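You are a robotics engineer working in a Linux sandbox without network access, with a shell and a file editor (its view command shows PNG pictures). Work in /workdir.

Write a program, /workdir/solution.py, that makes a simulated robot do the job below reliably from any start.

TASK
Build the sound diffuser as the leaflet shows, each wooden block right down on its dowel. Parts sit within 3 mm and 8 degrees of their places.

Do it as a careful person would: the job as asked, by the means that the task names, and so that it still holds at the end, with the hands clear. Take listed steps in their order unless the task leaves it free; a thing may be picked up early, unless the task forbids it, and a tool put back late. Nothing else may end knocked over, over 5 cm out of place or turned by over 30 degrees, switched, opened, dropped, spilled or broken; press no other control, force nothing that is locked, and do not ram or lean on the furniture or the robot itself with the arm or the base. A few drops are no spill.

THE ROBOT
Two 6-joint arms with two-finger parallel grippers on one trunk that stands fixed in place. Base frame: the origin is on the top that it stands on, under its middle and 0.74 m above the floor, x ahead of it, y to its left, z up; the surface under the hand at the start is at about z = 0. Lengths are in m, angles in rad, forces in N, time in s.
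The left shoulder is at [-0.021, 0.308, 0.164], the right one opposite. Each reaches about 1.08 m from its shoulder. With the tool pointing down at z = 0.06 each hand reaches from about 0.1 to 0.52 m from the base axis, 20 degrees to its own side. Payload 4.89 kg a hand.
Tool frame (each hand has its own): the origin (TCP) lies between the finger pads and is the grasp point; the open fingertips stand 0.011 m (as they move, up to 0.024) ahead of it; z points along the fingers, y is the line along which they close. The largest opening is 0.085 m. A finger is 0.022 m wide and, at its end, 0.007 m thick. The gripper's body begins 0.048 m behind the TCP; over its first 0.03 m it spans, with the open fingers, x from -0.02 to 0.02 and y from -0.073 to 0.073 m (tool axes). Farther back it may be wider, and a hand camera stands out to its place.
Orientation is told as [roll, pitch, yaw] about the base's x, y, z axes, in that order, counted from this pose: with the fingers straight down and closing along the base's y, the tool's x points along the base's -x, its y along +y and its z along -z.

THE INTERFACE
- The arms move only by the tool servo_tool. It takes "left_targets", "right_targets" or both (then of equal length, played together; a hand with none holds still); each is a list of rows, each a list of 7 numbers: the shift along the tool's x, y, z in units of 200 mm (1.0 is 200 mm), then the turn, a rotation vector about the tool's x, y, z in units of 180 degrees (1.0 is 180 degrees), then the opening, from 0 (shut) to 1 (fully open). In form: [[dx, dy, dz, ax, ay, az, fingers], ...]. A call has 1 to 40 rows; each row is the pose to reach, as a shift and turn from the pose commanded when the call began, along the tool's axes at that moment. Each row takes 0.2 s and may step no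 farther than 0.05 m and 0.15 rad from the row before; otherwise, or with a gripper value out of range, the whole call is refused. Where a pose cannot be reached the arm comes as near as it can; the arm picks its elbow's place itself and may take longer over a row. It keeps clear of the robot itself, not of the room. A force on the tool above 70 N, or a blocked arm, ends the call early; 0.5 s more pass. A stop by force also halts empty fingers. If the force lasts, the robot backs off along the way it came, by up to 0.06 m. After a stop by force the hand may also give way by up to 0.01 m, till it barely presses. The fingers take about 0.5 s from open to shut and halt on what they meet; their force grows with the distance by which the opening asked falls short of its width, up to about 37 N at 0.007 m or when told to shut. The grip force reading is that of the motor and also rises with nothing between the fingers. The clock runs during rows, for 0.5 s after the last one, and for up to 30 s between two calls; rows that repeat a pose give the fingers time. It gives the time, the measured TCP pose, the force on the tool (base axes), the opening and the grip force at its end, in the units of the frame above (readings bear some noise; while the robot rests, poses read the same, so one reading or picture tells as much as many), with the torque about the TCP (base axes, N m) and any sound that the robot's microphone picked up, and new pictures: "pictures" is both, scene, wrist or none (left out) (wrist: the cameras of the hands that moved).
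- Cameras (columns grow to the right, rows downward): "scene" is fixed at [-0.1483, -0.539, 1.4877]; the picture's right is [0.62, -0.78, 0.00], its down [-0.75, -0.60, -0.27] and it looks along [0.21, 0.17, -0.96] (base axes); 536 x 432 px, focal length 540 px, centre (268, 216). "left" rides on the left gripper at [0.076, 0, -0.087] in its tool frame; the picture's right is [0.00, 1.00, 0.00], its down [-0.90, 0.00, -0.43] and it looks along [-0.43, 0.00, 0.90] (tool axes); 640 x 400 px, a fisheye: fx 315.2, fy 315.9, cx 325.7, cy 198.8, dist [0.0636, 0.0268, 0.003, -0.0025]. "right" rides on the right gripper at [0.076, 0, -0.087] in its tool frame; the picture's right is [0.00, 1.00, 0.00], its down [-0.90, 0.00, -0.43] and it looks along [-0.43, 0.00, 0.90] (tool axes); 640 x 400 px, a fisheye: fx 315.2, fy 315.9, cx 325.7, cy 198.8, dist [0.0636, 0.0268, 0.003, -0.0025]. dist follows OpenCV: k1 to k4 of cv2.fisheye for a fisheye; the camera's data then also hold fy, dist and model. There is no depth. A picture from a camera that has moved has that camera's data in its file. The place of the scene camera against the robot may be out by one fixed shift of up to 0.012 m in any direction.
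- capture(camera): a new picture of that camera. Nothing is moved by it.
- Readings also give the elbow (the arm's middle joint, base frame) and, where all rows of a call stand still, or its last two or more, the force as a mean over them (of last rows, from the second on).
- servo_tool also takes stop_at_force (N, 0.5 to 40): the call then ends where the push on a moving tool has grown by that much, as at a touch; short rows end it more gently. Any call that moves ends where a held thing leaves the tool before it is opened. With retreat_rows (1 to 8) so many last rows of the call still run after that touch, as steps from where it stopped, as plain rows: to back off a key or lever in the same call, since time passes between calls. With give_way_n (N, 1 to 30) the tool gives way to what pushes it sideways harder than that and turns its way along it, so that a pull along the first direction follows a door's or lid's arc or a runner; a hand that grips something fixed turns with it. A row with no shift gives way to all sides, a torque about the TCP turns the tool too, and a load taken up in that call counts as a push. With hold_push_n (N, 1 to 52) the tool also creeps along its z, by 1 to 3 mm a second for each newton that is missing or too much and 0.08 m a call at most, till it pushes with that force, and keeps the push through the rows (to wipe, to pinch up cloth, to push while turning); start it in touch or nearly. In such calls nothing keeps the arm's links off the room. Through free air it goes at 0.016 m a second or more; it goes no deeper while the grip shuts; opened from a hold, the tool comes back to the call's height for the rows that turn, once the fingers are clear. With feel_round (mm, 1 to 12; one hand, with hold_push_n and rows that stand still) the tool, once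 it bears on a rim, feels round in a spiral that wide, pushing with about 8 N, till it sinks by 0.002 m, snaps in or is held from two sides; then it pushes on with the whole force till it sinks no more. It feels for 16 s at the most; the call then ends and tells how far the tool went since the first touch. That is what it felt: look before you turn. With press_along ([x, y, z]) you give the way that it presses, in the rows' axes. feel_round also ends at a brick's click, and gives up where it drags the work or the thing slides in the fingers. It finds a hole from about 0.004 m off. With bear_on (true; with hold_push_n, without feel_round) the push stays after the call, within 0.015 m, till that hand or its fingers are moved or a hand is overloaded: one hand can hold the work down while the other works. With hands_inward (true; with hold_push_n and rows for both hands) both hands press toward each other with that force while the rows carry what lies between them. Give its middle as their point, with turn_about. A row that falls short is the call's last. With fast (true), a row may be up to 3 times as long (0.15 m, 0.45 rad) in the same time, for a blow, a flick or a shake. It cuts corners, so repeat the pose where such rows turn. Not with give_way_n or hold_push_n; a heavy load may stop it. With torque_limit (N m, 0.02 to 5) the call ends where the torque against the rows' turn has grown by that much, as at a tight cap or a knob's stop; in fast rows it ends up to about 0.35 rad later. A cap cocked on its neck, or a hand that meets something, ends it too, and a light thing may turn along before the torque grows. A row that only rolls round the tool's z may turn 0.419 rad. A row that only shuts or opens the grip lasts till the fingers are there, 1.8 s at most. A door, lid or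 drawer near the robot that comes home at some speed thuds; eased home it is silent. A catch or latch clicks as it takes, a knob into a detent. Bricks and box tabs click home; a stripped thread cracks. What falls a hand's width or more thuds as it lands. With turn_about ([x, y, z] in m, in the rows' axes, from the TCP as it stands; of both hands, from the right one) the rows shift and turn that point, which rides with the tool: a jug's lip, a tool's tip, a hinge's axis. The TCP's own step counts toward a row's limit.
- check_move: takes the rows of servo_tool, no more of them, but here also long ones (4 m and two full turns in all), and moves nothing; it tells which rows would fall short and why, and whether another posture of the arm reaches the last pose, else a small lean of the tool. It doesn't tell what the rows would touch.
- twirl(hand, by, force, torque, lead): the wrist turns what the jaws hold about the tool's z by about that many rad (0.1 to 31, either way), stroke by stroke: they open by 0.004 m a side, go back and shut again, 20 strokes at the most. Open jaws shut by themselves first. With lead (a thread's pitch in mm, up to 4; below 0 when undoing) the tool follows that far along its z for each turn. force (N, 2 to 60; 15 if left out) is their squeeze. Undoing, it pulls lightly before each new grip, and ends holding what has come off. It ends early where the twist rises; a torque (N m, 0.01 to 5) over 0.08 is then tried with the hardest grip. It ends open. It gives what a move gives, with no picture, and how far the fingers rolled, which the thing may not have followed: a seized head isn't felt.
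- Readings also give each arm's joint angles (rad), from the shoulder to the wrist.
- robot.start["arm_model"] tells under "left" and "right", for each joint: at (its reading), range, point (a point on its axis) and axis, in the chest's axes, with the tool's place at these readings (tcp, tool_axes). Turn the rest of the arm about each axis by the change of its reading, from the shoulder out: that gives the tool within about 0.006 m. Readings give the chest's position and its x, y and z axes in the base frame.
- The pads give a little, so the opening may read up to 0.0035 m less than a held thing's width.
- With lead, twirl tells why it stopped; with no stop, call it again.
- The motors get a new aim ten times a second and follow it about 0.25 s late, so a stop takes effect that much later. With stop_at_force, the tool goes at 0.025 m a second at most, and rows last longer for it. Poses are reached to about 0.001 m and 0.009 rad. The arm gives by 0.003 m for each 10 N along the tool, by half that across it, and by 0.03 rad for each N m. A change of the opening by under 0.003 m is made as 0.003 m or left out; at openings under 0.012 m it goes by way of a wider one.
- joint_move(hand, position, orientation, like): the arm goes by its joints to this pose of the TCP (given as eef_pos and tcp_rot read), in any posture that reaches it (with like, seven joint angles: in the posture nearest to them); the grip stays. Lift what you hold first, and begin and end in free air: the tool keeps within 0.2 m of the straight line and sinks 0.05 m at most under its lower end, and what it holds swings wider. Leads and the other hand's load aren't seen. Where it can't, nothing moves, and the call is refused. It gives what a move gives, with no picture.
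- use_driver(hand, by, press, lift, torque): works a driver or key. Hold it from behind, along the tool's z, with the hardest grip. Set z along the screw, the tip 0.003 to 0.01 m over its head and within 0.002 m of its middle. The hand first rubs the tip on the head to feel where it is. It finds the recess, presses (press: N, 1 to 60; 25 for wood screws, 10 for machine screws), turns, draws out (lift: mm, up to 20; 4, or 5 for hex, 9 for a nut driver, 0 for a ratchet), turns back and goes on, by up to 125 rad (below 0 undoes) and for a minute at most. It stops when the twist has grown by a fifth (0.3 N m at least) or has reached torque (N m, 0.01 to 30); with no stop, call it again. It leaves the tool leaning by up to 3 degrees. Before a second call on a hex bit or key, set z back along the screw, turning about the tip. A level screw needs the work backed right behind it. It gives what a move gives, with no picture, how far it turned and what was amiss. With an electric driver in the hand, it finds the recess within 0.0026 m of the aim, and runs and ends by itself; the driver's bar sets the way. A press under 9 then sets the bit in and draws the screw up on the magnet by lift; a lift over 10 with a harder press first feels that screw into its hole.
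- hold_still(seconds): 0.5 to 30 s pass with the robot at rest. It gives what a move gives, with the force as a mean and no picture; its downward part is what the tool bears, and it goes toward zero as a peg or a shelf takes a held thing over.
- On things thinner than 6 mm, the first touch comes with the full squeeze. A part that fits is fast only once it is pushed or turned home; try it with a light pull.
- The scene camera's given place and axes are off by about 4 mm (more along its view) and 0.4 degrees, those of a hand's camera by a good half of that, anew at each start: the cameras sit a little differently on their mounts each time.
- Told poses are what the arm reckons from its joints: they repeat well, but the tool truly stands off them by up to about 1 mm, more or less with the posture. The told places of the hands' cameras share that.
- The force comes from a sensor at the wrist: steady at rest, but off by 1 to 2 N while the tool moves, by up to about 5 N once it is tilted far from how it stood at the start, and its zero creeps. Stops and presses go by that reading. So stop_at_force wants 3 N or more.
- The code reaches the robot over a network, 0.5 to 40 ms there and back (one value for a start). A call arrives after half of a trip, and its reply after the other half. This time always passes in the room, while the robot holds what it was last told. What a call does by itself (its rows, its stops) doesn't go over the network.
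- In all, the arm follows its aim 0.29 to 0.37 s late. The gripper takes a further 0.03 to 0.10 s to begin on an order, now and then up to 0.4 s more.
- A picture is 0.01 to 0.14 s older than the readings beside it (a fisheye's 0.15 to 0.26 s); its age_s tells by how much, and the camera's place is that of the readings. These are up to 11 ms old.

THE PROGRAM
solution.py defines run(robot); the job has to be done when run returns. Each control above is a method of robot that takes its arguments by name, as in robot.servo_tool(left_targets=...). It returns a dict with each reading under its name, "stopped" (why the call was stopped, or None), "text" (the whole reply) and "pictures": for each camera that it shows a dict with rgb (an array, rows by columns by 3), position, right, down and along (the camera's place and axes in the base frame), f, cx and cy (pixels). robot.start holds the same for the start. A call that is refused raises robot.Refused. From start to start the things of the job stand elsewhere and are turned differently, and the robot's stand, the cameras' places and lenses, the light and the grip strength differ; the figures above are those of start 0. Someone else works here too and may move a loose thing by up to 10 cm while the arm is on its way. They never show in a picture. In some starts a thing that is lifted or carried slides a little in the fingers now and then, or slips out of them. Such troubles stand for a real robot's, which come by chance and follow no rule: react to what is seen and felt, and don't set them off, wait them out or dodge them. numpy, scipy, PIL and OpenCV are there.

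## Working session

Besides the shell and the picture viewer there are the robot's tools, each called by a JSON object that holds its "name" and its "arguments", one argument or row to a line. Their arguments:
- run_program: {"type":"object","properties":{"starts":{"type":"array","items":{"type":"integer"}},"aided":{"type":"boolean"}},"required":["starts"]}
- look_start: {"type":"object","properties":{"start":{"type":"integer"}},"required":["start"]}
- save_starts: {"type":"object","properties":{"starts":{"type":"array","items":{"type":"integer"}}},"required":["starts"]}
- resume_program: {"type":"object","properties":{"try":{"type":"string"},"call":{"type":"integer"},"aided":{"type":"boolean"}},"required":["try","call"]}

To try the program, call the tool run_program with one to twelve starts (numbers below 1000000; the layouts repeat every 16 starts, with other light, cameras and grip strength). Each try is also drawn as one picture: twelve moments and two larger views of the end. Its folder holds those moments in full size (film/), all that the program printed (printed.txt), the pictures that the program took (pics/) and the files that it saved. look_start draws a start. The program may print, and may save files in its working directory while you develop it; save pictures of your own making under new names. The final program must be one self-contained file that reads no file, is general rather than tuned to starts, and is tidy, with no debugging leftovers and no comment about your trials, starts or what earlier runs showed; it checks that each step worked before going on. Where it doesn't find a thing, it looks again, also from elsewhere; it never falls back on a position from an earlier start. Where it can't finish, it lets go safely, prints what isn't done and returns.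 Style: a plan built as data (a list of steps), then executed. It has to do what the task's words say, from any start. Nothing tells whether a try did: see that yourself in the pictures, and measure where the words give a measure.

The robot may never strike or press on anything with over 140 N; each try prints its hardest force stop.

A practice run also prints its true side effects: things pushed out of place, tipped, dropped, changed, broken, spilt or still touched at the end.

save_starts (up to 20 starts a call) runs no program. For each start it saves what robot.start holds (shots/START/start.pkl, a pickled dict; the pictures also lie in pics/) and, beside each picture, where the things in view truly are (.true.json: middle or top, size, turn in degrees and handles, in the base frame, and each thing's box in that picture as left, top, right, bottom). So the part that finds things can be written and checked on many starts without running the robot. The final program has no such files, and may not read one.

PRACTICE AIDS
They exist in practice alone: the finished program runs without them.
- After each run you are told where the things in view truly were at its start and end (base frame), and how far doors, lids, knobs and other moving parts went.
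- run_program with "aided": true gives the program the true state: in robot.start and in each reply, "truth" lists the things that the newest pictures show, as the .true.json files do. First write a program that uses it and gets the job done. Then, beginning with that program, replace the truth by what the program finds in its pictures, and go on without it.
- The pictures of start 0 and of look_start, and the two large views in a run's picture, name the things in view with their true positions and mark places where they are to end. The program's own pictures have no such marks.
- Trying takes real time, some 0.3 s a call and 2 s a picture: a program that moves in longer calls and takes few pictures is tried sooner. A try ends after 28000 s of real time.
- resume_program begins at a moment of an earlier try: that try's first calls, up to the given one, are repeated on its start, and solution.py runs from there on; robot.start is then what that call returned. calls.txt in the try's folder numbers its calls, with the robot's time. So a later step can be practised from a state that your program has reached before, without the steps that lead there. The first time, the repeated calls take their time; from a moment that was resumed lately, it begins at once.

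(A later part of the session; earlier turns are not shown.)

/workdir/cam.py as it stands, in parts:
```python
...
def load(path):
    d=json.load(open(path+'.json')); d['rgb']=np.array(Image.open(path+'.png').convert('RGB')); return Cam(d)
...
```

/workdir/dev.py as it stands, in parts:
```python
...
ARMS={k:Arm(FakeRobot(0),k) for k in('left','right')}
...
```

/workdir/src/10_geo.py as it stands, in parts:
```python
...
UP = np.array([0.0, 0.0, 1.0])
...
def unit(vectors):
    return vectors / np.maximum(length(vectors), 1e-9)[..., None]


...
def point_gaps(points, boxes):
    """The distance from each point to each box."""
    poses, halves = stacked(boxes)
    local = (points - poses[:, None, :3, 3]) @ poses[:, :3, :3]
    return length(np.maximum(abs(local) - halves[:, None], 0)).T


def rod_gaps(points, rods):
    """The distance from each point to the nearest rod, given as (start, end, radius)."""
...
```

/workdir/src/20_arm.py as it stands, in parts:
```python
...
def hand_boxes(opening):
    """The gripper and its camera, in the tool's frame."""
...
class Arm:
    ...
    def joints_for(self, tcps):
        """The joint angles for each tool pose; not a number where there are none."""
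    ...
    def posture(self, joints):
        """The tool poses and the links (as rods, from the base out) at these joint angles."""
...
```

```bash
cd /workdir && cat src/30_see.py src/35_board.py
```

```text
# ------------------------------------------------------------------ pictures

BENCH_MIDDLE = 0.27  # ahead of the robot
HUE_WEIGHTS = np.array([[1 / 3, 1, 0], [1 / 3, -1, 1], [1 / 3, 0, -1]], np.float32)
Fit = namedtuple("Fit", "pose support points pixels normals")


class View:
    """A picture from a hand's fisheye camera, with the boxes of the robot that block its sight."""

    def __init__(self, picture, mount, blinds, things):
        axes = np.column_stack([picture["right"], picture["down"], picture["along"]])
        self.told = pose(picture["position"], Rotation.from_matrix(axes).as_rotvec())
        self.pose = self.told @ mount
        self.focal = np.array([picture["f"], picture["fy"]])
        self.centre = np.array([picture["cx"], picture["cy"]])
        self.lens = np.append(picture["dist"][::-1], 1)
        self.rgb = np.asarray(picture["rgb"], np.float32)
        self.blinds = blinds
        bench = level_grid((BENCH_MIDDLE, self.eye[1]), 0.4, 0.0, 0.015)[:, 13:-13].reshape(-1, 3)
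        shown = self.sees(bench, things)
        self.bench = np.median(tint(self.colours(bench[shown] if shown.any() else bench)), axis=0)

    @property
    def eye(self):
        return self.pose[:3, 3]

    def project(self, points):
        local = into(self.pose, points)
        angle = np.arctan2(length(local[..., :2]), local[..., 2])
        return unit(local[..., :2]) * (angle * np.polyval(self.lens, angle ** 2))[..., None] * self.focal + self.centre

    def on_level(self, pixels, z):
        """Where the rays through these pixels meet a level plane."""
        plane = (pixels - self.centre) / self.focal
        angle = length(plane)
        for _ in range(10):
            angle = length(plane) / np.polyval(self.lens, angle ** 2)
        rays = np.append(unit(plane) * np.sin(angle)[..., None], np.cos(angle)[..., None], axis=-1) @ self.pose[:3, :3].T
        return self.eye + rays * (z - self.eye[2]) / np.minimum(rays[..., 2:], -0.05)

    def frames(self, points):
        pixels = self.project(points)
        ahead = into(self.pose, points)[..., 2] > 0
        return ahead & ((pixels > 3) & (pixels < np.array(self.rgb.shape[1::-1]) - 4)).all(-1)

    def sees(self, points, boxes=()):
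        return self.frames(points) & ~hidden(self.eye, points, [*self.blinds, *boxes])

    def sample(self, pixels):
        grid = pixels.reshape(len(pixels), -1, 2).astype(np.float32)
        colours = cv2.remap(self.rgb, grid, None, cv2.INTER_LINEAR, borderMode=cv2.BORDER_REPLICATE)
        return colours.reshape(pixels.shape[:-1] + (3,))

    def colours(self, points):
        return self.sample(self.project(points))

    def tints(self, points):
        """Tints against the bench's, which takes out the light and the camera's cast."""
        return tint(self.colours(points)) - self.bench


def level_grid(centre, radius, z, step):
    axis = np.arange(-radius, radius, step)
    return np.stack(np.broadcast_arrays(centre[0] + axis, centre[1] + axis[:, None], z), axis=-1)


def tint(colours):
    """Red against green, green against blue, and brightness, as logarithms."""
    red, green, blue = np.moveaxis(np.log(colours + 4), -1, 0)
    return np.stack([red - green, green - blue, np.log(colours.mean(-1) + 4)], axis=-1)


def contrast(a, b):
    """How unlike two colours are, for their brightness; a change of hue counts more than one of shade."""
    return length((a - b) @ HUE_WEIGHTS) / ((a + b).mean(-1) / 2 + 25)


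def edge_pieces(start, end, piece=0.012):
    """A straight edge, short of its corners, as pieces of five points each."""
    size = length(end - start)
    count = max(int(round((size - 0.005) / piece)), 1)
    margin = 0.0025 / size
    return (start + (end - start) * np.linspace(margin, 1 - margin, 5 * count)[:, None]).reshape(count, 5, 3)


def ring_pieces(corners, piece):
    return np.concatenate([edge_pieces(a, b, piece) for a, b in zip(corners, np.roll(corners, 1, axis=0))])


def box_outline(solid, eye, piece=0.012):
    """The silhouette of a box and the edges of its upper face, as the eye sees them."""
    toward = unit(into(solid.pose, eye) - np.concatenate([np.diag(solid.half), -np.diag(solid.half)]))
    shown = {(axis, sign): sign * toward[axis + 3 * (sign < 0), axis] > 0.13 for axis in range(3) for sign in (1, -1)}
    edges = []
    for axis, first, second in product(range(3), (1, -1), (1, -1)):
        faces = ((axis + 1) % 3, first), ((axis + 2) % 3, second)
        if shown[faces[0]] != shown[faces[1]] or any(shown[a, sign] and sign * solid.pose[2, a] > 0.7 for a, sign in faces):
            ends = [np.roll([end, first, second], axis) * solid.half for end in (-1, 1)]
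            edges.append(out_of(solid.pose, edge_pieces(*ends, piece)))
    return np.concatenate(edges)


def shrunk(boxes):
    return [Box(b.pose, b.half - 0.0004) for b in boxes]


def fit_outline(view, frame, edges, solids, others, reach):
    """Move a thing's pose till its edges lie on edges of the picture.

    The edges and the thing's own solids are given in its frame. The reach tells how far it may
    shift and turn along its own axes. The support is the share of its visible edges that were found.
    """
    reach = np.array(reach, float)
    free = np.nonzero(reach)[0]
    for coarse in (True, False, False):
        points = edges[view.sees(out_of(frame, edges), shrunk(moved(frame, solids)) + others).all(-1)]
        if len(points) < 6:
            return Fit(frame, 0.0, points[:0, 2], np.zeros((0, 2)), np.zeros((0, 2)))
        pixels = view.project(out_of(frame, points))
        normals = unit(np.gradient(pixels, axis=1))[..., ::-1] * [1, -1]
        nudged = [view.project(out_of(frame @ pose(*np.split(step, 2)), points[:, 2])) for step in 1e-3 * np.diag(reach)[free]]
        slopes = 1e3 * ((nudged - pixels[:, 2]) * normals[:, 2]).sum(-1).T  # pixels per whole reach
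        span = min(abs(slopes).sum(-1).max() + 3, 45) if coarse else 3.5
        offsets = np.arange(-round(span) - 1, round(span) + 1.1, 0.5)
        profiles = view.sample(pixels[:, :, None] + offsets[:, None] * normals[:, :, None]).mean(1)
        strength, offsets = contrast(profiles[:, 4:], profiles[:, :-4]), offsets[2:-2]
        if coarse:
            change = best_alignment(strength, offsets, slopes)
        else:
            found, weights = nearest_edges(strength, offsets)
            change = np.zeros(len(free))
            for _ in range(8):
                trust = weights / (1 + ((slopes @ change - found) / 0.6) ** 2)
                change = np.linalg.solve(slopes.T * trust @ slopes + 0.2 * np.eye(len(free)), slopes.T * trust @ found)
        step = np.zeros(6)
        step[free] = change * reach[free]
        frame = frame @ pose(*np.split(step, 2))
    good = (weights > 0.42) & (abs(slopes @ change - found) < 0.9)
    marks = pixels[:, 2] + found[:, None] * normals[:, 2]
    return Fit(frame, good.mean(), points[good, 2], marks[good], normals[good, 2])


def best_alignment(strength, offsets, slopes):
    """Try all changes of pose on a grid; return the one that lays most pieces on edges."""
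    peaks = strength / (strength + 0.08) * (strength >= ndimage.maximum_filter1d(strength, 3, axis=1))
    votes = ndimage.gaussian_filter1d(peaks, 2.0, axis=1)
    counts = np.minimum(np.percentile(abs(slopes), 90, axis=0).astype(int), 16)
    grid = np.stack(np.meshgrid(*[np.arange(-n, n + 1) / max(n, 1) for n in counts]), axis=-1).reshape(-1, len(counts))
    index = np.clip(np.rint((grid @ slopes.T - offsets[0]) * 2).astype(int), 0, len(offsets) - 1)
    scores = votes[np.arange(len(votes)), index].sum(-1)
    return grid[np.argmax(scores * (1 - 0.04 * (grid ** 2).sum(-1)))]


def nearest_edges(strength, offsets):
    """For each piece, the offset of the edge that is most likely its own, and a weight for it."""
    before, here, after = strength[:, :-2], strength[:, 1:-1], strength[:, 2:]
    worth = here / (here + 0.08) * ((here > before) & (here >= after) & (here > 0.035))
    at = np.arange(len(here)), np.argmax(worth * np.exp(-offsets[1:-1] ** 2 / 6), axis=1)
    fine = 0.25 * (after[at] - before[at]) / np.maximum(2 * here[at] - before[at] - after[at], 1e-6)
    return offsets[1:-1][at[1]] + np.clip(fine, -0.25, 0.25), worth[at]


# ------------------------------------------------------------------ the board


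def cell_pose(cell, z):
    return pose(((cell[0] - 2) * PITCH, (cell[1] - 1.5) * PITCH, z))


def block_half(wood):
    return np.array([SIDE, SIDE, HEIGHT[wood]]) / 2


def seat(cell, wood):
    """The middle of a block that is right down on its dowel, in the board's frame."""
    return cell_pose(cell, FLOOR + HEIGHT[wood] / 2)


def board_solids(built):
    """The tray, the tab and the blocks that are in place, in the board's frame."""
    return [box(np.eye(4), RIM * [-1, -1, 0], RIM),
            box(np.eye(4), (-TAB[0], -TAB[1], 0), (TAB[0], -RIM[1], TAB[2]))] \
        + [Box(seat(cell, wood), block_half(wood)) for cell, wood in built.items()]


def board_outline(built, eye):
    """The rim's outer edge, the free dowels' tops and the upper edges of the blocks in place."""
    edges = [ring_pieces(RIM * CORNERS, 0.02)]
    angles = np.linspace(0, 2 * np.pi, 30, endpoint=False).reshape(6, 5)
    ring = DOWEL_RADIUS * np.stack([np.cos(angles), np.sin(angles), 0 * angles], axis=-1)
    for cell in CELLS:
        if cell in built:
            pieces = box_outline(Box(seat(cell, built[cell]), block_half(built[cell])), eye)
            edges.append(pieces[pieces[:, 0, 2] > FLOOR + HEIGHT[built[cell]] - 0.02])
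        else:
            edges.append(out_of(cell_pose(cell, DOWEL_TOP - CHAMFER), ring))
    return np.concatenate(edges)


def fit_board(view, board, built, others, reach):
    return fit_outline(view, board, board_outline(built, into(board, view.eye)), board_solids(built), others, reach)


def tab_poses(view, half_length):
    """Where a teal tab of this size may lie: x along it, either way round."""
    points = level_grid(view.eye, 0.6, TAB[2], 0.002)
    tints = view.tints(points)
    for limit in (-0.55, -0.42, -0.32):
        labels, _ = ndimage.label(view.frames(points) & (tints[..., 0] < limit) & (tints[..., 1] > -0.65))
        for number in np.nonzero(np.bincount(labels.ravel())[1:] > 40)[0] + 1:
            centre, size, degrees = cv2.minAreaRect(points[labels == number][:, :2].astype(np.float32))
            if abs(half_length - max(size) / 2) < 0.01 and min(size) < 0.04:
                yaw = np.radians(degrees + 90 * (size[1] > size[0]))
                yield from (on_table(*centre, yaw), on_table(*centre, yaw + np.pi))


def find_board(view, built):
    """The board's pose, if the picture shows it."""
    guesses = [tab @ pose((0, (RIM[1] + TAB[1]) / 2, 0)) for tab in tab_poses(view, TAB[0])]
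    fits = [fit_board(view, guess, built, [], (0.01, 0.008, 0, 0, 0, 0.06)) for guess in guesses]
    fits = [fit for fit in fits if fit.support > 0.7 and len(fit.points) > 60]
    return max(fits, key=lambda fit: fit.support).pose if fits else None


def calibrate(views, fits):
    """From several fits of the board, find how the camera truly sits on its mount, and the board's pose."""
    def misses(values):
        board = fits[0].pose @ on_table(*values[6:])
        result = [values[:6] * [1, 1, 0.5, 0.5, 0.5, 0.5] / 0.004]
        for view, fit in zip(views, fits):
            view.pose = view.told @ pose(values[:3], values[3:6])
            result.append(((view.project(out_of(board, fit.points)) - fit.pixels) * fit.normals).sum(-1))
        return np.concatenate(result)

    values = least_squares(misses, np.zeros(9), x_scale=1e-3, loss="soft_l1", f_scale=0.3).x
    return pose(values[:3], values[3:6]), fits[0].pose @ on_table(*values[6:]), np.median(abs(misses(values)))


# ------------------------------------------------------------------ the leaflet

INKS = {"maple": (0.1, 0.3, -0.4), "cherry": (0.5, 0.45, -0.75),
        "padauk": (0.8, 0.05, -1.05), "walnut": (0.2, 0.05, -1.3)}  # tints against the paper's
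Leaflet = namedtuple("Leaflet", "solid pattern")


def find_leaflet(view, others):
    """Find the leaflet by its view from above and read the wood of each cell, if the picture shows it."""
    page = pose(turn=(np.pi / 2 - PAGE_LEAN, 0, 0))

    def printed(points):
        return out_of(page, points * [PRINT_SCALE, PRINT_SCALE, 0] + [0, PRINT_HEIGHT, 0])

    middles = np.array([cell_pose(cell, 0)[:3, 3] for cell in CELLS])
    squares = [ring_pieces(middle + CORNERS * PITCH / 2, PITCH) for middle in middles]
    edges = printed(np.concatenate([ring_pieces(RIM * CORNERS, 0.02), *squares]))
    tab = printed(np.array([0, -(RIM[1] + TAB[1]) / 2, 0]))
    for guess in tab_poses(view, TAB[0] * PRINT_SCALE):
        guess = guess @ pose((0, -tab[1], 0))
        if into(guess @ page, view.eye)[2] < 0.1:
            continue
        fit = fit_outline(view, guess, edges, [], others, (0.006, 0.008, 0, 0, 0, 0.12))
        spots = out_of(fit.pose, printed(middles[:, None] + CORNERS * PITCH / 5))
        margin = out_of(fit.pose, printed(CORNERS * [RIM[0] + 0.012, PITCH, 0]))
        if fit.support < 0.75 or not view.sees(spots, others).all():
            continue
        tints = tint(view.colours(spots)) - np.median(tint(view.colours(margin)), axis=0)
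        misses = length((np.median(tints, axis=1)[:, None] - np.array(list(INKS.values()))) * [1, 1, 0.6])
        nearest, second = np.sort(misses)[:, :2].T
        if (nearest < 0.55 * second).all():
            woods = [list(INKS)[n] for n in misses.argmin(axis=1)]
            return Leaflet(box(fit.pose @ page, *PAGE), dict(zip(CELLS, woods)))
    return None
```

```bash
cd /workdir && cat src/38_blocks.py src/40_plan.py
```

```text
# ------------------------------------------------------------------ the loose blocks

TOP_TINTS = {"maple": (-0.27, -0.17, 0.48), "cherry": (0.11, 0.07, 0.14),
             "padauk": (0.42, -0.27, -0.13), "walnut": (-0.06, -0.25, -0.42)}
SIDE_TINTS = {"maple": (0.04, -0.04, -0.4), "cherry": (0.36, 0.24, -0.8),
              "padauk": (0.74, -0.12, -1.1), "walnut": (0.17, -0.07, -1.4)}
SHADOW = np.array([-0.15, -0.25, -0.8])  # what the hand's shadow adds to a tint
LYING = pose(turn=(0, np.pi / 2, 0))


@dataclass(eq=False)
class Block:
    """A loose block. Its frame lies in its middle, with z along its length."""
    wood: str
    pose: np.ndarray
    merit: float = 0.0  # how well the picture agreed
    distance: float = 1.0  # from the camera that measured it
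    missing: bool = False

    @property
    def solid(self):
        return Box(self.pose, block_half(self.wood))

    @property
    def upright(self):
        return self.pose[2, 2] > 0.9


def tint_miss(tints, expected):
    """How far tints lie from the expected one, given that they may be in shadow."""
    off, weights = tints - expected, np.array([1, 1, 0.4])
    shade = np.clip((off * SHADOW) @ weights ** 2 / (SHADOW ** 2 @ weights ** 2), 0, 1.3)
    return length((off - shade[..., None] * SHADOW) * weights) + 0.08 * shade


def top_candidates(view, centre, radius, wood, lying):
    """Poses at which the picture, laid flat at the height of such a block's top, shows a rectangle of its size."""
    step, height = 0.002, SIDE if lying else HEIGHT[wood]
    points = level_grid(centre, radius, height, step)
    colours = cv2.GaussianBlur(view.colours(points), (0, 0), 0.6)
    likely = view.frames(points) & (tint_miss(tint(cv2.blur(colours, (9, 9))) - view.bench, TOP_TINTS[wood]) < 0.3)
    rows, columns = np.nonzero(likely)
    if not len(rows):
        return []
    slopes = [cv2.Sobel(colours @ HUE_WEIGHTS, -1, *way, scale=0.25) / (colours.mean(-1, keepdims=True) + 25)
              for way in ((1, 0), (0, 1))]
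    yaws = np.radians(np.arange(0, 180, 6))
    halves = np.array([HEIGHT[wood] if lying else SIDE, SIDE]) / 2 / step
    edges = []
    for yaw in yaws:
        across = length(slopes[0] * np.cos(yaw, dtype="f") + slopes[1] * np.sin(yaw, dtype="f"))
        along = length(slopes[1] * np.cos(yaw, dtype="f") - slopes[0] * np.sin(yaw, dtype="f"))
        edges.append(np.pad(np.maximum(across - along, 0) / (across + 0.06), 32))
    scores = []
    for n, yaw in enumerate(yaws if lying else yaws[:15]):
        sides = []
        for axis, sign in product((0, 1), (1, -1)):
            normal = np.array([np.cos(yaw + axis * np.pi / 2), np.sin(yaw + axis * np.pi / 2)])
            spots = sign * halves[axis] * normal + np.linspace(-0.75, 0.75, 6)[:, None] * halves[1 - axis] * normal[::-1] * [-1, 1]
            strength = edges[(n + 15 * axis) % 30]
            sides.append(np.mean([strength[rows + dy, columns + dx] for dx, dy in np.rint(spots).astype(int) + 32], axis=0))
        scores.append((np.mean(sides, axis=0) + np.min(sides, axis=0)) / 2)
    best = np.zeros(likely.shape)
    best[likely] = np.max(scores, axis=0)
    peaks = ((best == ndimage.maximum_filter(best, 9)) & (best > 0.24))[likely]
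    return [on_table(*point[:2], yaw, height / 2) @ (LYING if lying else np.eye(4))
            for point, yaw in zip(points[likely][peaks], yaws[np.argmax(scores, axis=0)[peaks]])]


def judge_block(view, wood, frame, others, reach=0.003):
    """Fit a block that rests on the bench to the picture, and tell how well edges and colours agree."""
    level = on_table(*frame[:2, 3], np.arctan2(-frame[0, 1], frame[1, 1]))
    solid = Box(np.linalg.inv(level) @ frame, block_half(wood))
    fit = fit_outline(view, level, box_outline(solid, into(level, view.eye)), [solid], others, (reach, reach, 0, 0, 0, 30 * reach))
    frame, misses = fit.pose @ solid.pose, []
    for axis, sign in product(range(3), (1, -1)):
        spots = out_of(frame, np.roll(CORNERS[:, ::-1] * [sign, 0.55, 0.55], axis, axis=1) * solid.half)
        normal = sign * frame[:3, axis]
        shown = view.sees(spots, others)
        if normal[2] > 0.9 and shown.sum() < 3:
            return Block(wood, frame)
        if unit(view.eye - spots.mean(0)) @ normal > 0.2 and shown.any():
            expected = TOP_TINTS[wood] if normal[2] > 0.9 else SIDE_TINTS[wood]
            misses.append(tint_miss(view.tints(spots[shown]), expected).mean() * (1 if normal[2] > 0.9 else 0.6))
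    return Block(wood, frame, fit.support - max(misses, default=1), length(view.eye - frame[:3, 3]))


def find_blocks(view, centre, radius, fixed, lying=False):
    """The blocks that the picture shows on the bench round this place, among the fixed things."""
    guesses = [(wood, frame) for wood in HEIGHT for flat in {False, lying}
               for frame in top_candidates(view, centre, radius, wood, flat)]
    waiting = [judge_block(view, wood, frame, fixed) for wood, frame in guesses if frame[0, 3] > -0.1]
    found = []
    for block in sorted(waiting, key=lambda block: -block.merit):
        others = fixed + [other.solid for other in found]
        if block.merit > 0.25 and box_gaps(*stacked([block.solid]), others)[0] > -0.004:
            block = judge_block(view, block.wood, block.pose, others, 0.002)
            if block.merit > 0.4:
                found.append(block)
    return found


# ------------------------------------------------------------------ what is known of the bench

KIT_TOP = FLOOR + max(HEIGHT.values())
BENCH_TOP = box(np.eye(4), (-1, -2, -1), (2, 2, 0))
ROOM_TOP = 0.3  # no thing on the bench is taken to be higher


def slab(top, near=-1.0, right=-2.0, left=2.0):
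    return box(np.eye(4), (near, right, -0.5), (2, left, top))


class Bench:
    """The board, the leaflet and the blocks, as last seen."""

    def __init__(self):
        self.board = self.leaflet = None
        self.built = {}  # wood by cell
        self.blocks = []
        self.extent = []  # the places where the kit's things have been seen

    def fixed(self):
        return (moved(self.board, board_solids(self.built)) if self.board is not None else []) \
            + ([self.leaflet.solid] if self.leaflet else [])

    def things(self, but=None):
        return self.fixed() + [block.solid for block in self.blocks if block is not but]

    def beside(self, margin, top):
        """The bench to both sides of the kit, where other people's things stand."""
        ys = [y for _, y in self.extent]
        return [slab(top, left=min(ys) - margin), slab(top, right=max(ys) + margin)] if ys else [slab(top)]

    def unknown(self):
        """Where the hands must not go, for not having been looked at."""
        return self.beside(0.2, ROOM_TOP) + ([] if self.leaflet else [slab(ROOM_TOP, near=0.42)])

    def lacking(self, wood):
        """How many blocks of this wood are neither in place nor in sight."""
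        wanted = list(self.leaflet.pattern.values()).count(wood) - list(self.built.values()).count(wood)
        return wanted - sum(block.wood == wood and not block.missing for block in self.blocks)


# ------------------------------------------------------------------ planning

GRIP_DEPTH = 0.020  # fingertips stay over a neighbour of the next lower wood
PICK_OPENING, RELEASE_OPENING = 0.058, 0.052
TILTS = (0.0, -0.2, 0.2, -0.4, 0.4, -0.6, 0.6, -0.8, 0.8, -1.0, 1.0)
REST = np.array([-2.2, 0.0, 1.4, 1.4, np.pi / 2, -1.0])
CAMERA, SIGHT = np.array([0.076, 0, -0.087]), unit(np.array([-0.4, 0, 0.92]))  # in the tool's frame
FLIP = pose(turn=(np.pi, 0, 0))

# Take the block, whose frame is start, to end with this grasp; cell is None for a place on the bench.
Move = namedtuple("Move", "arm block grasp start end cell")


def grasp_of(wood, tilt):
    """The tool's pose in the frame of a block that it holds by its top, closing along the block's y."""
    pad = 0.009  # from the fingertip to the middle of the grip
    depth = GRIP_DEPTH - pad * np.cos(tilt) - 0.011 * abs(np.sin(tilt))
    return tool_pose((0, 0, HEIGHT[wood] / 2 - depth), 0, tilt) @ pose((0, 0, pad - fingertip(SIDE)))


def quarters(frame):
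    return np.array([frame @ pose(turn=(0, 0, n * np.pi / 2)) for n in range(4)])


def hover(arm, tcps, on_board):
    """The poses above these at which the hand and its block clear the whole kit.

    Close to the arm's own base, the way up from the bench slants as the hand leans, round the shoulder.
    """
    slanted = (length(tcps[..., :2, 3] - arm.base[:2]) < 0.18) & (not on_board)
    result = raised(tcps, KIT_TOP + 0.02)
    result[..., :2, 3] -= 0.11 * tcps[..., :2, 2] * slanted[..., None]
    return result


class Planner:
    """Chooses grasps, places to look from and ways through the air. It moves nothing."""

    def __init__(self, arms, bench):
        self.arms, self.bench = arms, bench
        self.refused = []  # arms and poses that the robot turned down

    def other(self, arm):
        return next(other for other in self.arms if other is not arm)

    def other_links(self, arm):
        """The other arm's links, once it is at rest."""
        other = self.other(arm)
        return other.links() if other.resting else other.posture(REST)[1]

    def change_cost(self, arm):
        return 0.5 * (not self.other(arm).resting) + 0.3 * (not arm.calibrated)

    def body_costs(self, arm, tcps, obstacles):
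        """How awkward each pose is for the arm itself; infinite where it cannot be taken."""
        joints = arm.joints_for(tcps)
        gaps = arm.body_gaps(joints, self.other_links(arm))
        if (gaps > 0).any():
            gaps[gaps > 0] = np.minimum(gaps[gaps > 0], arm.link_gaps(joints[gaps > 0], obstacles) - 0.004)
        for side, tcp in self.refused:
            gaps[(side == arm.side) & (abs(tcps - tcp).max(axis=(1, 2)) < 0.02)] = -1
        return np.where(gaps > 0, 15 * np.maximum(0.02 - gaps, 0), np.inf)

    def options(self, arm, wood, frames, obstacles, on_board):
        """The cost of coming down with each tilt (rows) on each frame of a block (columns); infinite if it cannot be done."""
        grasps = np.repeat([grasp_of(wood, tilt) for tilt in TILTS], len(frames), axis=0)
        tcps = np.tile(frames, (len(TILTS), 1, 1)) @ grasps
        rises = hover(arm, tcps, on_board) - tcps
        hand = hand_boxes(RELEASE_OPENING if on_board else PICK_OPENING)
        costs = np.zeros(len(tcps))
        for share in (0, 1, 0.25, 0.5, 0.75):
            alive = np.isfinite(costs)
            if alive.any():
                poses = tcps[alive] + share * rises[alive]
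                cost = self.body_costs(arm, poses, obstacles)
                if share and not on_board:
                    cost[tool_gaps(poses @ np.linalg.inv(grasps[alive]), [Box(np.eye(4), block_half(wood))], obstacles) < 0] = np.inf
                costs[alive] = np.maximum(costs[alive], cost)
        alive = np.isfinite(costs)
        if alive.any():
            gaps = tool_gaps(tcps[alive], hand, obstacles + [BENCH_TOP] + self.bench.unknown())
            bulk = tool_gaps(tcps[alive], hand[:3], obstacles + [BENCH_TOP])
            strays = tool_gaps(tcps[alive], hand, self.bench.beside(0.07, KIT_TOP))
            costs[alive] += np.where(gaps > 0.003, 30 * np.maximum(0.012 - gaps, 0), np.inf) \
                + 25 * np.maximum(0.02 - bulk, 0) + np.clip(-30 * strays, 0, 1.5)
        return costs.reshape(len(TILTS), -1) + [[0.5 * abs(tilt) + 0.15 * (tilt > 0.3)] for tilt in TILTS]

    def cheapest(self, block, starts, ends, cell, obstacles):
        """The best move of the block from one of the starts to one of the ends, with its cost."""
        best = np.inf, None
        for arm in self.arms:
            picks = self.options(arm, block.wood, starts, obstacles, False)
            if np.isfinite(picks).any():
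                puts = self.options(arm, block.wood, ends, obstacles, cell is not None)
                costs = picks.min(axis=1) + puts.min(axis=1) + self.change_cost(arm)
                n = np.argmin(costs)
                if costs[n] < best[0]:
                    grasp = grasp_of(block.wood, TILTS[n])
                    best = costs[n], Move(arm, block, grasp, starts[picks[n].argmin()], ends[puts[n].argmin()], cell)
        return best

    def next_move(self, wood, cell):
        """The move that fills the cell, or else one that makes way for it."""
        bench = self.bench
        seats = quarters(bench.board @ seat(cell, wood))
        blocks = [block for block in bench.blocks if block.wood == wood and not block.missing]
        for block in blocks:
            if not block.upright:
                return self.set_aside(block)
        moves = [self.cheapest(block, quarters(block.pose), seats, cell, bench.things(block)) for block in blocks]
        moves = [(cost - 1.5 * apart(move.start, bench.board), move) for cost, move in moves if move]
        if moves:
            return min(moves, key=lambda choice: choice[0])[1]
        for block in blocks:
            move = self.set_aside(block, lambda spot: self.cheapest(block, quarters(spot), seats, cell, bench.things(block))[1])
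            if move:
                return move
        return self.clear_way(wood, [(seats, None)] + [(quarters(block.pose), block) for block in blocks])

    def clear_way(self, wood, stations):
        """Set aside a loose block that keeps the hand from one of these stations."""
        for frames, own in stations:
            if any(np.isfinite(self.options(arm, wood, frames, self.bench.things(own), not own)).any() for arm in self.arms):
                continue
            costs = np.array([self.options(arm, wood, frames, self.bench.fixed(), not own) for arm in self.arms])
            for index in np.argsort(costs, axis=None)[:np.isfinite(costs).sum()]:
                _, tilt, quarter = np.unravel_index(index, costs.shape)
                hand = moved(frames[quarter] @ grasp_of(wood, TILTS[tilt]), hand_boxes(PICK_OPENING))
                for block in self.bench.blocks:
                    if block is not own and box_gaps(*stacked([block.solid]), hand)[0] < 0.005:
                        move = self.set_aside(block, lambda spot: apart(spot, frames[0]) > 0.17)
                        if move:
                            return move
        return None

    def free_spots(self, block, lying):
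        """Frames for the block on the kit's part of the bench, those with most room first."""
        (near, right), (far, left) = np.min(self.bench.extent, axis=0), np.max(self.bench.extent, axis=0)
        height = (SIDE if lying else HEIGHT[block.wood]) / 2
        points = np.array(list(product(np.arange(near, far, 0.03), np.arange(right, left, 0.03), [height])))
        bases = [rod_box(arm.base * [1, 1, 0], arm.base, 0.13) for arm in self.arms] + [rod_box(*rod) for rod in TRUNK]
        room = point_gaps(points, self.bench.things(block) + bases).min(axis=1)
        worth = np.minimum(room, 0.12) - 0.05 * length(points - block.pose[:3, 3])
        worth[room < 0.035 + lying * HEIGHT[block.wood] / 2] = -1
        spots = []
        while worth.max() > -1 and len(spots) < 16:
            point = points[np.argmax(worth)]
            worth[length(points - point) < 0.05] = -1
            spots.append([pose(point, (0, 0, yaw)) for yaw in np.radians(np.arange(0, 360, 45))])
        return np.array(spots).reshape(-1, 4, 4) @ (LYING if lying else np.eye(4))

    def set_aside(self, block, suits=None):
        """A move to a free spot that suits. A lying block is stood up; one on its head is laid down first."""
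        on_head = block.pose[2, 2] < -0.9
        starts = quarters(block.pose @ FLIP if on_head else block.pose)
        spots = self.free_spots(block, on_head)
        if on_head:
            spots = np.concatenate([quarters(spot)[::2] for spot in spots])
        for _ in range(12):
            move = self.cheapest(block, starts, spots, None, self.bench.things(block))[1] if len(spots) else None
            if not move or not suits or suits(move.end):
                return move
            spots = spots[length(spots[:, :2, 3] - move.end[:2, 3]) > 0.01]
        return None

    def viewpoints(self, target, distance, earlier, arms):
        """Arms and poses from which to look at the target, the best first and unlike the earlier ones."""
        bench, choices = self.bench, []
        tcps = np.array([tool_pose((0, 0, 0), yaw, tilt) for yaw in np.radians(np.arange(0, 360, 30))
                         for tilt in (0.25, -0.05, 0.55, 0.85)])
        sights = tcps[:, :3, :3] @ SIGHT
        eyes = target - distance * sights
        tcps[:, :3, 3] = eyes - tcps[:, :3, :3] @ CAMERA
        patch = level_grid(target, 0.11, target[2], 0.05).reshape(-1, 3)
        free = tool_gaps(tcps, hand_boxes(FULL_OPENING), bench.things() + bench.unknown() + [slab(KIT_TOP)]) > 0.02
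        for arm in arms:
            costs = self.body_costs(arm, tcps, bench.things()) + self.change_cost(arm) + 2 * (1 + sights[:, 2])
            for n in np.nonzero(free & np.isfinite(costs))[0]:
                joints = arm.joints_for(tcps[n])
                rods = arm.posture(joints)[1][:-1] + self.other_links(arm) + TRUNK
                cost = costs[n] + 0.08 * length(joints - arm.joints())
                cost += 3 * hidden(eyes[n], patch, [rod_box(*rod) for rod in rods] + bench.fixed()[2:]).mean()
                cost += sum(np.exp(-(length(eye - eyes[n]) / 0.08) ** 2) + 0.5 * np.exp(-length(across - tcps[n, :3, 1]) ** 2)
                            for eye, across in [(view.eye, view.pose[:3, 0]) for view in earlier])
                choices.append((cost, arm, tcps[n]))
        return [choice[1:] for choice in sorted(choices, key=lambda choice: choice[0])]

    def route(self, arm, goal, carried):
        """The tool poses, one a row, of a way through the air to these joint angles; None if there is none."""
        start, links, things = arm.joints(), self.other(arm).links(), self.bench.things()
        air = things + self.bench.unknown() + [slab(KIT_TOP)]

        def gaps(joints):
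            return np.array([arm.body_gaps(joints, links) + 0.004, arm.link_gaps(joints, things) - 0.003,
                             tool_gaps(arm.posture(joints)[0], carried, air) - 0.008])

        def lifted(joints, by):
            higher = arm.joints_for(raised(arm.posture(joints)[0], by))
            return higher + 2 * np.pi * np.round((joints - higher) / (2 * np.pi))

        least = np.minimum(gaps(np.array([start, goal])).min(axis=1) - 0.001, 0)
        rolls = [roll for roll in goal[5] + 2 * np.pi * np.arange(-1, 2) if abs(roll) < 4.8]
        ends = [np.append(goal[:5], roll) for roll in sorted(rolls, key=lambda roll: abs(roll - start[5]))]
        ways = [[end] for end in ends[:1]]
        for end in ends:
            ways += [[lifted((start + end) / 2, by), end] for by in (0.05, 0.12, 0.22)]
            ways += [[lifted(start, by), lifted(end, by), end] for by in (0.06, 0.15, 0.28)]
        chance = np.random.default_rng(0)
        for end in ends * 40:
            vias = [np.array([joints[0], 0.15, 1.6, 1.75, np.pi / 2, joints[5]]) + chance.normal(size=6) * 0.25
                    for joints in (start, end)]
            ways += [[np.mean(vias, axis=0), end], [*vias, end]]
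        for way in ways:
            if np.isfinite(way).all():
                joints = np.concatenate([swing(arm, a, b) for a, b in zip([start] + way, way)])
                if (gaps(joints).min(axis=1) > least).all():
                    return list(arm.posture(joints)[0])
        return None

    def way_to_rest(self, arm, carried):
        """A way to the arm's place of rest, or as far toward it as its shoulder can swing."""
        for pan in np.linspace(REST[0], arm.joints()[0], 6):
            goal = np.append(pan, REST[1:])
            sweep = np.linspace(np.append(arm.joints()[0], REST[1:]), goal, 20)
            way = arm.link_gaps(sweep, self.bench.things()).min() > 0.003 and self.route(arm, goal, carried)
            if way:
                return way
        return None
```

```bash
cd /workdir && cat dev.py sim.py t15.py src/e4.py; ls
```

```text
import glob,pickle,sys,time
for f in sorted(glob.glob('/workdir/src/[0-9]*.py')): exec(compile(open(f).read(),f,'exec'))
from PIL import Image, ImageDraw
np.set_printoptions(precision=4,suppress=True,linewidth=170)
def logs():
    out={}
    for f in sorted(glob.glob('/workdir/runs/007_start*/log.pkl')):
        out[int(f.split('start')[1].split('/')[0])]=pickle.load(open(f,'rb'))
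    return dict(sorted(out.items()))
class FakeRobot:
    def __init__(s,n): s.start=pickle.load(open(f'/workdir/shots/{n}/start.pkl','rb'))
ARMS={k:Arm(FakeRobot(0),k) for k in('left','right')}
def mkview(e,mount=np.eye(4),things=[]):
    a=ARMS[e['side']];o=ARMS['left' if e['side']=='right' else 'right']
    rods=a.posture(a.joints_for(e['tcp']))[1][:-1]+o.posture(np.array([-2.2,0,1.4,1.4,np.pi/2,-1.0]))[1]+TRUNK
    return View(e['pic'],mount,moved(e['tcp'],hand_boxes(e['width']))+[rod_box(*r) for r in rods],things)
def truth(log):
    T={}
    for e in log:
        for t in e['truth']: T[t['name'],tuple(t['centre'])]=t
    b=[t for t in T.values() if t['name']=='dowel board'][0]
    board=on_table(*b['centre'][:2],np.radians(b['yaw']))@pose((0,0.008,0))
    return board,[(t['name'].split()[0],on_table(*t['centre'][:2],np.radians(t['yaw']),HEIGHT[t['name'].split()[0]]/2)) for t in T.values() if t is not b]
def draw(view,items,scale=2,crop=None):
    im=Image.fromarray(view.rgb.astype('uint8')).resize((640*scale,400*scale),Image.BICUBIC);d=ImageDraw.Draw(im)
    for pts,col in items:
        uv=pts if pts.shape[-1]==2 else view.project(pts)
        for u,v in ((uv.reshape(-1,2)+0.5)*scale-0.5): d.ellipse((u-0.8,v-0.8,u+0.8,v+0.8),fill=col)
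    return im.crop([c*scale for c in crop]) if crop else im
def sheet(ims,cols,out='/workdir/v/a.png'):
    w=max(i.width for i in ims);h=max(i.height for i in ims)
    W=Image.new('RGB',(w*cols,h*((len(ims)+cols-1)//cols)))
    for k,i in enumerate(ims): W.paste(i,((k%cols)*w,(k//cols)*h))
    W.save(out)
exec(open('dev.py').read())
W=pickle.load(open('worlds.pkl','rb'))
def simulate(board,leaf,pattern,blocks,verbose=True):
    arms=[Arm(FakeRobot(0),k) for k in('right','left')]
    def put(a,T,q=None):
        q=a.joints_for(T);a.aim=T;a.angles=q+2*np.pi*np.round((a.angles-q)/(2*np.pi))
    def run_way(a,way):
        for T in way: put(a,T)
        return len(way)
    bench=Bench();bench.board=board;bench.leaflet=Leaflet(Box(*leaf),pattern);bench.blocks=[Block(w,p) for w,p in blocks]
    bench.extent=[p[:2,3] for w,p in blocks]
    P=Planner(arms,bench)
    for a in arms: a.angles=REST.copy();put(a,a.posture(REST)[0]);a.resting=True
    arms[0].calibrated=True
    out=[];rows=0;t=time.time()
    for wood in HEIGHT:
        cells=sorted([c for c in CELLS if pattern[c]==wood],key=lambda c:-min(length((board@seat(c,wood))[:2,3]-a.base[:2]) for a in arms))
        for cell in cells:
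            for _ in range(6):
                m=P.next_move(wood,cell)
                if m and not P.other(m.arm).resting:
                    o=P.other(m.arm);way=P.way_to_rest(o,hand_boxes(.058))
                    if not way: out.append('NOREST');return False,out
                    rows+=run_way(o,way);o.resting=True
                    if abs(o.angles[0]+2.2)>.01: out.append('[rest %.1f]'%o.angles[0])
                    m=P.next_move(wood,cell)
                if not m: out.append('FAIL %s %s'%(wood,cell));return False,out
                a=m.arm;a.resting=False;a.calibrated=True
                way=P.route(a,a.joints_for(hover(a,m.start@m.grasp,False)),hand_boxes(.058))
                if not way: out.append('NOROUTE1 %s'%wood);P.refused.append((a.side,m.start@m.grasp));continue
                rows+=run_way(a,way);bench.blocks.remove(m.block)
                way=P.route(a,a.joints_for(hover(a,m.end@m.grasp,m.cell is not None)),hand_boxes(.04)+[Box(np.linalg.inv(m.grasp),block_half(m.block.wood))])
                if not way: out.append('NOROUTE2 %s'%wood);bench.blocks.append(m.block);P.refused.append((a.side,m.start@m.grasp));continue
                rows+=run_way(a,way)
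                tilt=np.arctan2(-m.grasp[0,2],-m.grasp[2,2])
                out.append('%s%s%s%s'%(m.block.wood[0],'L' if a.side=='left' else '','%+.0f'%(tilt*10) if abs(tilt)>.01 else '','' if m.cell else '>'))
                if m.cell: bench.built[cell]=wood;break
                bench.blocks.append(Block(m.block.wood,m.end@FLIP if m.block.pose[2,2]<-.9 else m.end))
            else: out.append('LOOP');return False,out
    out.append('rows %d t %.0f'%(rows,time.time()-t));return True,out
def random_world(seed):
    r=np.random.default_rng(seed);board,leaf,pattern,blocks=W[list(W)[seed%len(W)]]
    while True:
        dy=r.uniform(-.52,0)-board[1,3];S=pose((0,dy,0))
        B=S@board@pose((*r.uniform(-.02,.02,2),0),(0,0,r.choice([0,0,0,r.uniform(-3.14,3.14)])))
        bases=[rod_box(np.array([.06,y,0]),np.array([.06,y,.1]),.07) for y in(-.42,.42)]
        lf=Box(S@leaf[0],leaf[1])
        pts=lambda p,h:point_gaps(np.array([[.06,-.42,.01],[.06,.42,.01],[0,0,.01]]),[Box(p,h)]).min()
        if min(pts(b.pose,b.half) for b in moved(B,board_solids({})))>.095 and box_gaps(*stacked(moved(B,board_solids({}))),[lf]).min()>.01: break
    out=[]
    for w,p in blocks:
        for k in range(500):
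            q=on_table(*((S@p)[:2,3]+r.normal(size=2)*(.015+k*.001)),r.uniform(-3,3),HEIGHT[w]/2)
            if .03<q[0,3]<.5 and pts(q,block_half(w))>(.098 if w!='walnut' else .21) and box_gaps(q[None],block_half(w)[None],moved(B,board_solids({}))+[lf]+[Box(b,block_half(v)) for v,b in out])[0]>.012: break
        out.append((w,q))
    return B,tuple(lf),pattern,out
if __name__=='__main__':
    if len(sys.argv)==1:
        for s,w in W.items():
            ok,out=simulate(*w);print(s,' '.join(out),flush=True)
    else:
        for s in range(int(sys.argv[1]),int(sys.argv[2])):
            w=random_world(s);ok,out=simulate(*w)
            print(s,w[0][:2,3].round(2),'ok %d'%sum('>' in o for o in out) if ok and not any('NO' in o for o in out) else ' '.join(out),flush=True)
exec(open('dev.py').read())
import re
a=ARMS['right'];o=pickle.load(open('runs/008_start1/probe.pkl','rb'))
T=np.array([x[0] for x in o]);ok=np.array(['fall short' not in x[2] for x in o])
sh=np.array([[float(v) for v in re.search(r'short by ([\d.]+) m and ([\d.]+)',x[2]).groups()] for x in o if 'fall short' in x[2]]);print('short',np.percentile(sh[:,0],[0,5,25,50,90]),np.percentile(sh[:,1],[0,5,25,50,90]))
tcps,rods=a.posture(a.joints_for(T))
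hand = [((0, -0.05, -0.05), (0, 0.05, -0.05), 0.02), ((0.03, 0, -0.1), (0.08, 0, -0.095), 0.022),((0, -0.03, 0.01), (0, 0.03, 0.01), 0.011)]
hand = [((tcps @ (*x, 1))[:, :3], (tcps @ (*y, 1))[:, :3], r) for x, y, r in hand];G={}
for i,(s,e,r) in enumerate(rods[5:]+hand):
    p=np.linspace(s,e,9,axis=1);n=['w1','w2','w3','knuck','cam','fing'][i]
    for j in range(3): G[n+'-'+['base','sh','up'][j]]=rod_gaps(p,rods[j:j+1]).min(-1)-r
for k,g in G.items(): print('%-11s'%k,'ok min',np.sort(g[ok])[[0,2,6,15]].round(3),'n<.043:',(g<.043).sum())
th={k:np.sort(g[ok])[0] for k,g in G.items()}
for add in(0,.003,.006,.009,.012):
    m=np.min([G[k]-min(th[k]+add,.045) for k in G],0)>0;print(add,'bad accepted',(m&~ok).sum(),'good rejected',(~m&ok).sum())
import pickle
def run(robot):
    arms=[Arm(robot,s) for s in('right','left')];R,L=arms
    for a in arms: a.go(raised(a.aim,0.42-a.aim[2,3]))
    def to(a,q): a.follow(list(a.posture(swing(a,a.joints(),q))[0]))
    pics=[]
    to(R,R.joints_for(tool_pose((0.3,-0.25,0.42),0)))
    to(L,L.joints_for(tool_pose((0.38,0.13,0.45),np.pi/2,1.75)))
    for yaw,op in((0,0.058),(np.pi/2,0.058),(np.pi,0.04),(np.pi/2,0.085)):
        R.go(tool_pose((0.38,-0.1,0.40),yaw),opening=op)
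        L.follow([L.aim]*3,pictures='wrist');pics.append(dict(pic=L.reply['pictures']['left'],tcp=L.tcp,other=R.tcp,width=R.width,side='left'))
    pickle.dump(pics,open('hand.pkl','wb'))
    R.go(tool_pose((0.3,-0.25,0.42),0),opening=0.045)
    to(L,REST)
    out=[];r=np.random.default_rng(1)
    for yaw in (0,np.pi):
        sg=-1 if yaw else 1
        to(R,R.joints_for(tool_pose((0.28,-0.42,0.28),yaw if not yaw else 3.0,0.6*sg)))
        n=0
        while n<600:
            rad=r.uniform(.1,.17);T=tool_pose((R.base[0]+rad,R.base[1],r.uniform(.03,.26)),(yaw if not yaw else 3.1416)+r.uniform(-.8,.8),sg*r.uniform(.35,1.05))
            q=R.joints_for(T)
            if not np.isfinite(q).all() or (T[:2,2]@[1,0])>0: 
                n+=0.01;continue
            g=R.body_gaps(q[None],L.links())[0]
            if not -.045<g<.012: continue
            n+=1;out.append((T,g,robot.check_move(right_targets=R.rows([T],R.opening))['text']))
    pickle.dump(out,open('probe.pkl','wb'));print(len(out))
build.sh
cam.py
dev.py
m1.py
m2.py
m3.py
m4.py
mont.py
mounts.pkl
pics
runs
shots
sim.py
solution.py
src
start0
t1.py
t10.py
t11.py
t12.py
t13.py
t14.py
t15.py
t2.py
t3.py
t4.py
t5.py
t6.py
t7.py
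t8.py
t9.py
v
worlds.pkl
```

```bash
cd /workdir && cat > t16.py <<'EOF'
exec(open('dev.py').read())
import re,collections
a=ARMS['right'];o=pickle.load(open('runs/008_start1/probe.pkl','rb'))
T=np.array([x[0] for x in o]);ok=np.array(['fall short' not in x[2] for x in o])
print(ok.mean())
c=collections.Counter(re.sub(r'[-\d.]+','#',x[2]) for x in o)
for k,v in c.most_common(12): print(v,k[:400])
EOF
python3 t16.py; python3 t15.py
```

```text
0.6666666666666666
800 every row is in reach
259 right hand would fall short: row # (row #: the arm would meet the robot's body; short by # m and # rad; no clear posture reaches the last pose from here; it does with the tool turned by [#, #, #] rad about the base axes)
139 right hand would fall short: row # (row #: the arm would meet the robot's body; short by # m and # rad; no clear posture reaches the last pose from here)
2 right hand would fall short: row # (row #: the arm would meet the robot's body; short by # m and # rad; another posture of the arm reaches the last pose)
short [0.003 0.004 0.009 0.018 0.05 ] [0.    0.    0.017 0.052 0.14 ]
w1-base     ok min [0.043 0.044 0.053 0.064] n<.043: 15
w1-sh       ok min [0.058 0.061 0.069 0.079] n<.043: 3
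w1-up       ok min [0.057 0.059 0.066 0.075] n<.043: 4
w2-base     ok min [0.093 0.094 0.1   0.109] n<.043: 0
w2-sh       ok min [0.055 0.058 0.066 0.075] n<.043: 4
w2-up       ok min [0.049 0.052 0.059 0.068] n<.043: 5
w3-base     ok min [0.058 0.061 0.064 0.067] n<.043: 2
w3-sh       ok min [0.033 0.04  0.044 0.047] n<.043: 102
w3-up       ok min [0.043 0.051 0.058 0.063] n<.043: 34
knuck-base  ok min [0.038 0.041 0.045 0.049] n<.043: 44
knuck-sh    ok min [0.006 0.01  0.016 0.018] n<.043: 390
knuck-up    ok min [0.027 0.031 0.035 0.04 ] n<.043: 185
cam-base    ok min [0.025 0.027 0.033 0.037] n<.043: 76
cam-sh      ok min [0.004 0.008 0.013 0.022] n<.043: 124
cam-up      ok min [0.029 0.032 0.036 0.048] n<.043: 36
fing-base   ok min [0.01  0.015 0.019 0.023] n<.043: 496
fing-sh     ok min [0.008 0.011 0.012 0.014] n<.043: 665
fing-up     ok min [0.026 0.029 0.03  0.033] n<.043: 250
0 bad accepted 215 good rejected 10
0.003 bad accepted 165 good rejected 20
0.006 bad accepted 128 good rejected 48
0.009 bad accepted 94 good rejected 93
0.012 bad accepted 67 good rejected 135
```

```bash
cd /workdir && cat > t16.py <<'EOF'
exec(open('dev.py').read())
from scipy.optimize import minimize
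a=ARMS['right'];o=pickle.load(open('runs/008_start1/probe.pkl','rb'))
T=np.array([x[0] for x in o]);ok=np.array(['fall short' not in x[2] for x in o])
tcps,rods=a.posture(a.joints_for(T))
aside=unit(rods[1][1]-rods[1][0]);B=a.base
def seg(p0,p1,q0,q1):
    p=np.linspace(p0,p1,15,axis=1);return rod_gaps(p,[(q0,q1,0)]).min(-1)
def tp(v): return (tcps@np.array([*v,1.]))[:,:3]
def model(x):
    z1,z0,tb,ts,tu,s1,s0,zb,tw,cx,cz,cb,cs,yy,yz,yb,ys,uo=x
    g=[]
    base=(B+0*aside-0.12*UP,B+0*aside+zb*UP);sh=(B+s0*aside,B+s1*aside);up=(rods[2][0]+uo*aside,rods[2][1]+uo*aside)
    h=(tp((0,0,z0)),tp((0,0,z1)))
    g+=[seg(*h,*base)-tb,seg(*h,*sh)-ts,seg(*h,*up)-tu]
    g+=[seg(*rods[5][:2],*base)-tw]
    c=(tp((0.02,0,cz)),tp((cx,0,cz)));g+=[seg(*c,*base)-cb,seg(*c,*sh)-cs]
    y=(tp((0,-yy,yz)),tp((0,yy,yz)));g+=[seg(*y,*base)-yb,seg(*y,*sh)-ys]
    return np.array(g)
def loss(x,w):
    g=model(x);m=-np.log(np.exp(-g/w).sum(0))
    return np.logaddexp(0,-np.where(ok,1,-1)*m).mean()
x0=np.array([0,-.26,.1,.11,.12,.158,.04,.02,.14,.07,-.095,.1,.09,.04,-.05,.1,.08,0])
r=np.random.default_rng(0);best=None
for k in range(4):
    x=x0+r.normal(size=len(x0))*.005*(k>0)
    for w in(.005,.002):
        x=minimize(lambda v:loss(v/100,w),x*100,method='L-BFGS-B',options=dict(maxiter=60)).x/100
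    g=model(x);m=g.min(0)
    print(x.round(3),'loss %.3f'%loss(x,.002),'badacc',((m>0)&~ok).sum(),'goodrej',((m<=0)&ok).sum(),np.bincount(g.argmin(0)[m<0],minlength=8),flush=True)
EOF
OMP_NUM_THREADS=1 timeout 560 python3 t16.py
```

```text
[-0.014 -0.259  0.128  0.074  0.118  0.158  0.038  0.01   0.142  0.129 -0.053  0.043  0.031  0.014 -0.083  0.101  0.132 -0.027] loss 0.307 badacc 63 goodrej 57 [176   0 150   2   3   8   0  55]
[-0.014 -0.254  0.128  0.081  0.118  0.16   0.043  0.01   0.142  0.129 -0.053  0.043  0.031  0.014 -0.084  0.104  0.133 -0.028] loss 0.307 badacc 63 goodrej 58 [177   0 151   2   3   9   0  53]
[-0.014 -0.259  0.128  0.065  0.118  0.166  0.045  0.01   0.142  0.129 -0.053  0.044  0.032  0.014 -0.083  0.094  0.133 -0.027] loss 0.307 badacc 64 goodrej 58 [176   0 148   2   3   9   0  56]
[-0.014 -0.256  0.128  0.059  0.118  0.156  0.035  0.01   0.141  0.129 -0.053  0.044  0.032  0.014 -0.084  0.09   0.133 -0.027] loss 0.307 badacc 63 goodrej 57 [177   0 151   2   3   8   0  53]
```

```bash
cd /workdir && cat > t17.py <<'EOF'
exec(open('dev.py').read())
import re
a=ARMS['right'];o=pickle.load(open('runs/008_start1/probe.pkl','rb'))
T=np.array([x[0] for x in o]);ok=np.array(['fall short' not in x[2] for x in o])
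sh=np.array([[float(v) for v in re.search(r'short by ([\d.]+) m and ([\d.]+)',x[2]).groups()] if 'fall short' in x[2] else [0,0] for x in o])
tcps,rods=a.posture(a.joints_for(T))
# a small neural net to see how separable the data are
X=np.c_[T[:,0,3],T[:,2,3],T[:,:3,0],T[:,:3,2]];X=(X-X.mean(0))/X.std(0)
from scipy.optimize import minimize
r=np.random.default_rng(0);H=16;tr=r.random(len(X))<.8
def f(w,X):
    W1=w[:8*H].reshape(8,H);b=w[8*H:9*H];v=w[9*H:10*H];h=np.tanh(X@W1+b);return h@v+w[-1],h,W1,v
def L(w):
    m,h,W1,v=f(w,X[tr]);y=np.where(ok[tr],1,-1);l=np.logaddexp(0,-y*m).mean()+2e-5*w@w
    d=-y/(1+np.exp(y*m))/tr.sum();dh=d[:,None]*v*(1-h*h)
    return l,np.r_[(X[tr].T@dh).ravel(),dh.sum(0),h.T@d,d.sum()]+4e-5*w
w=minimize(L,r.normal(size=10*H+1)*.3,jac=True,method='L-BFGS-B',options=dict(maxiter=3000)).x
m=f(w,X)[0];print('nn err train',((m>0)!=ok)[tr].mean(),'test',((m>0)!=ok)[~tr].mean())
for op in(0.045,0.085):
    hb=hand_boxes(op);G=[]
    for j in range(3):
        p=np.linspace(rods[j][0],rods[j][1],25,axis=1)
        loc=np.einsum('nij,nki->nkj',tcps[:,:3,:3],p-tcps[:,None,:3,3])
        G.append(point_gaps(loc.reshape(-1,3),hb).reshape(len(T),25,-1).min(1)-rods[j][2])
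    G=np.array(G)
    print(op)
    for j in range(3): print(' ',np.sort(G[j][ok],0)[2].round(3))
    g=G.min((0,2))
    for lo in np.arange(0,.05,.005):
        s=(g>=lo)&(g<lo+.005);print('  %.3f'%lo,s.sum(),'%.2f'%ok[s].mean() if s.any() else '',end=';')
    print()
EOF
OMP_NUM_THREADS=1 timeout 560 python3 t17.py
```

```text
nn err train 0.0 test 0.07364341085271318
0.045
  [0.039 0.019 0.041 0.014 0.026 0.029 0.044 0.013 0.025 0.028 0.042]
  [ 0.02  -0.004  0.017  0.011  0.018  0.011  0.008  0.008  0.015  0.01   0.006]
  [0.031 0.021 0.031 0.03  0.04  0.035 0.029 0.03  0.039 0.033 0.027]
  0.000 69 0.13;  0.005 87 0.25;  0.010 110 0.40;  0.015 109 0.54;  0.020 134 0.72;  0.025 117 0.86;  0.030 98 0.89;  0.035 129 0.96;  0.040 113 0.97;  0.045 94 1.00;
0.085
  [0.039 0.019 0.041 0.018 0.028 0.034 0.044 0.013 0.025 0.031 0.042]
  [ 0.02  -0.004  0.017  0.006  0.007  0.     0.008  0.003  0.008 -0.003  0.006]
  [0.031 0.021 0.031 0.027 0.031 0.023 0.029 0.025 0.028 0.022 0.027]
  0.000 83 0.22;  0.005 95 0.39;  0.010 76 0.49;  0.015 102 0.62;  0.020 120 0.61;  0.025 125 0.86;  0.030 94 0.91;  0.035 132 0.92;  0.040 108 0.95;  0.045 82 0.99;
```

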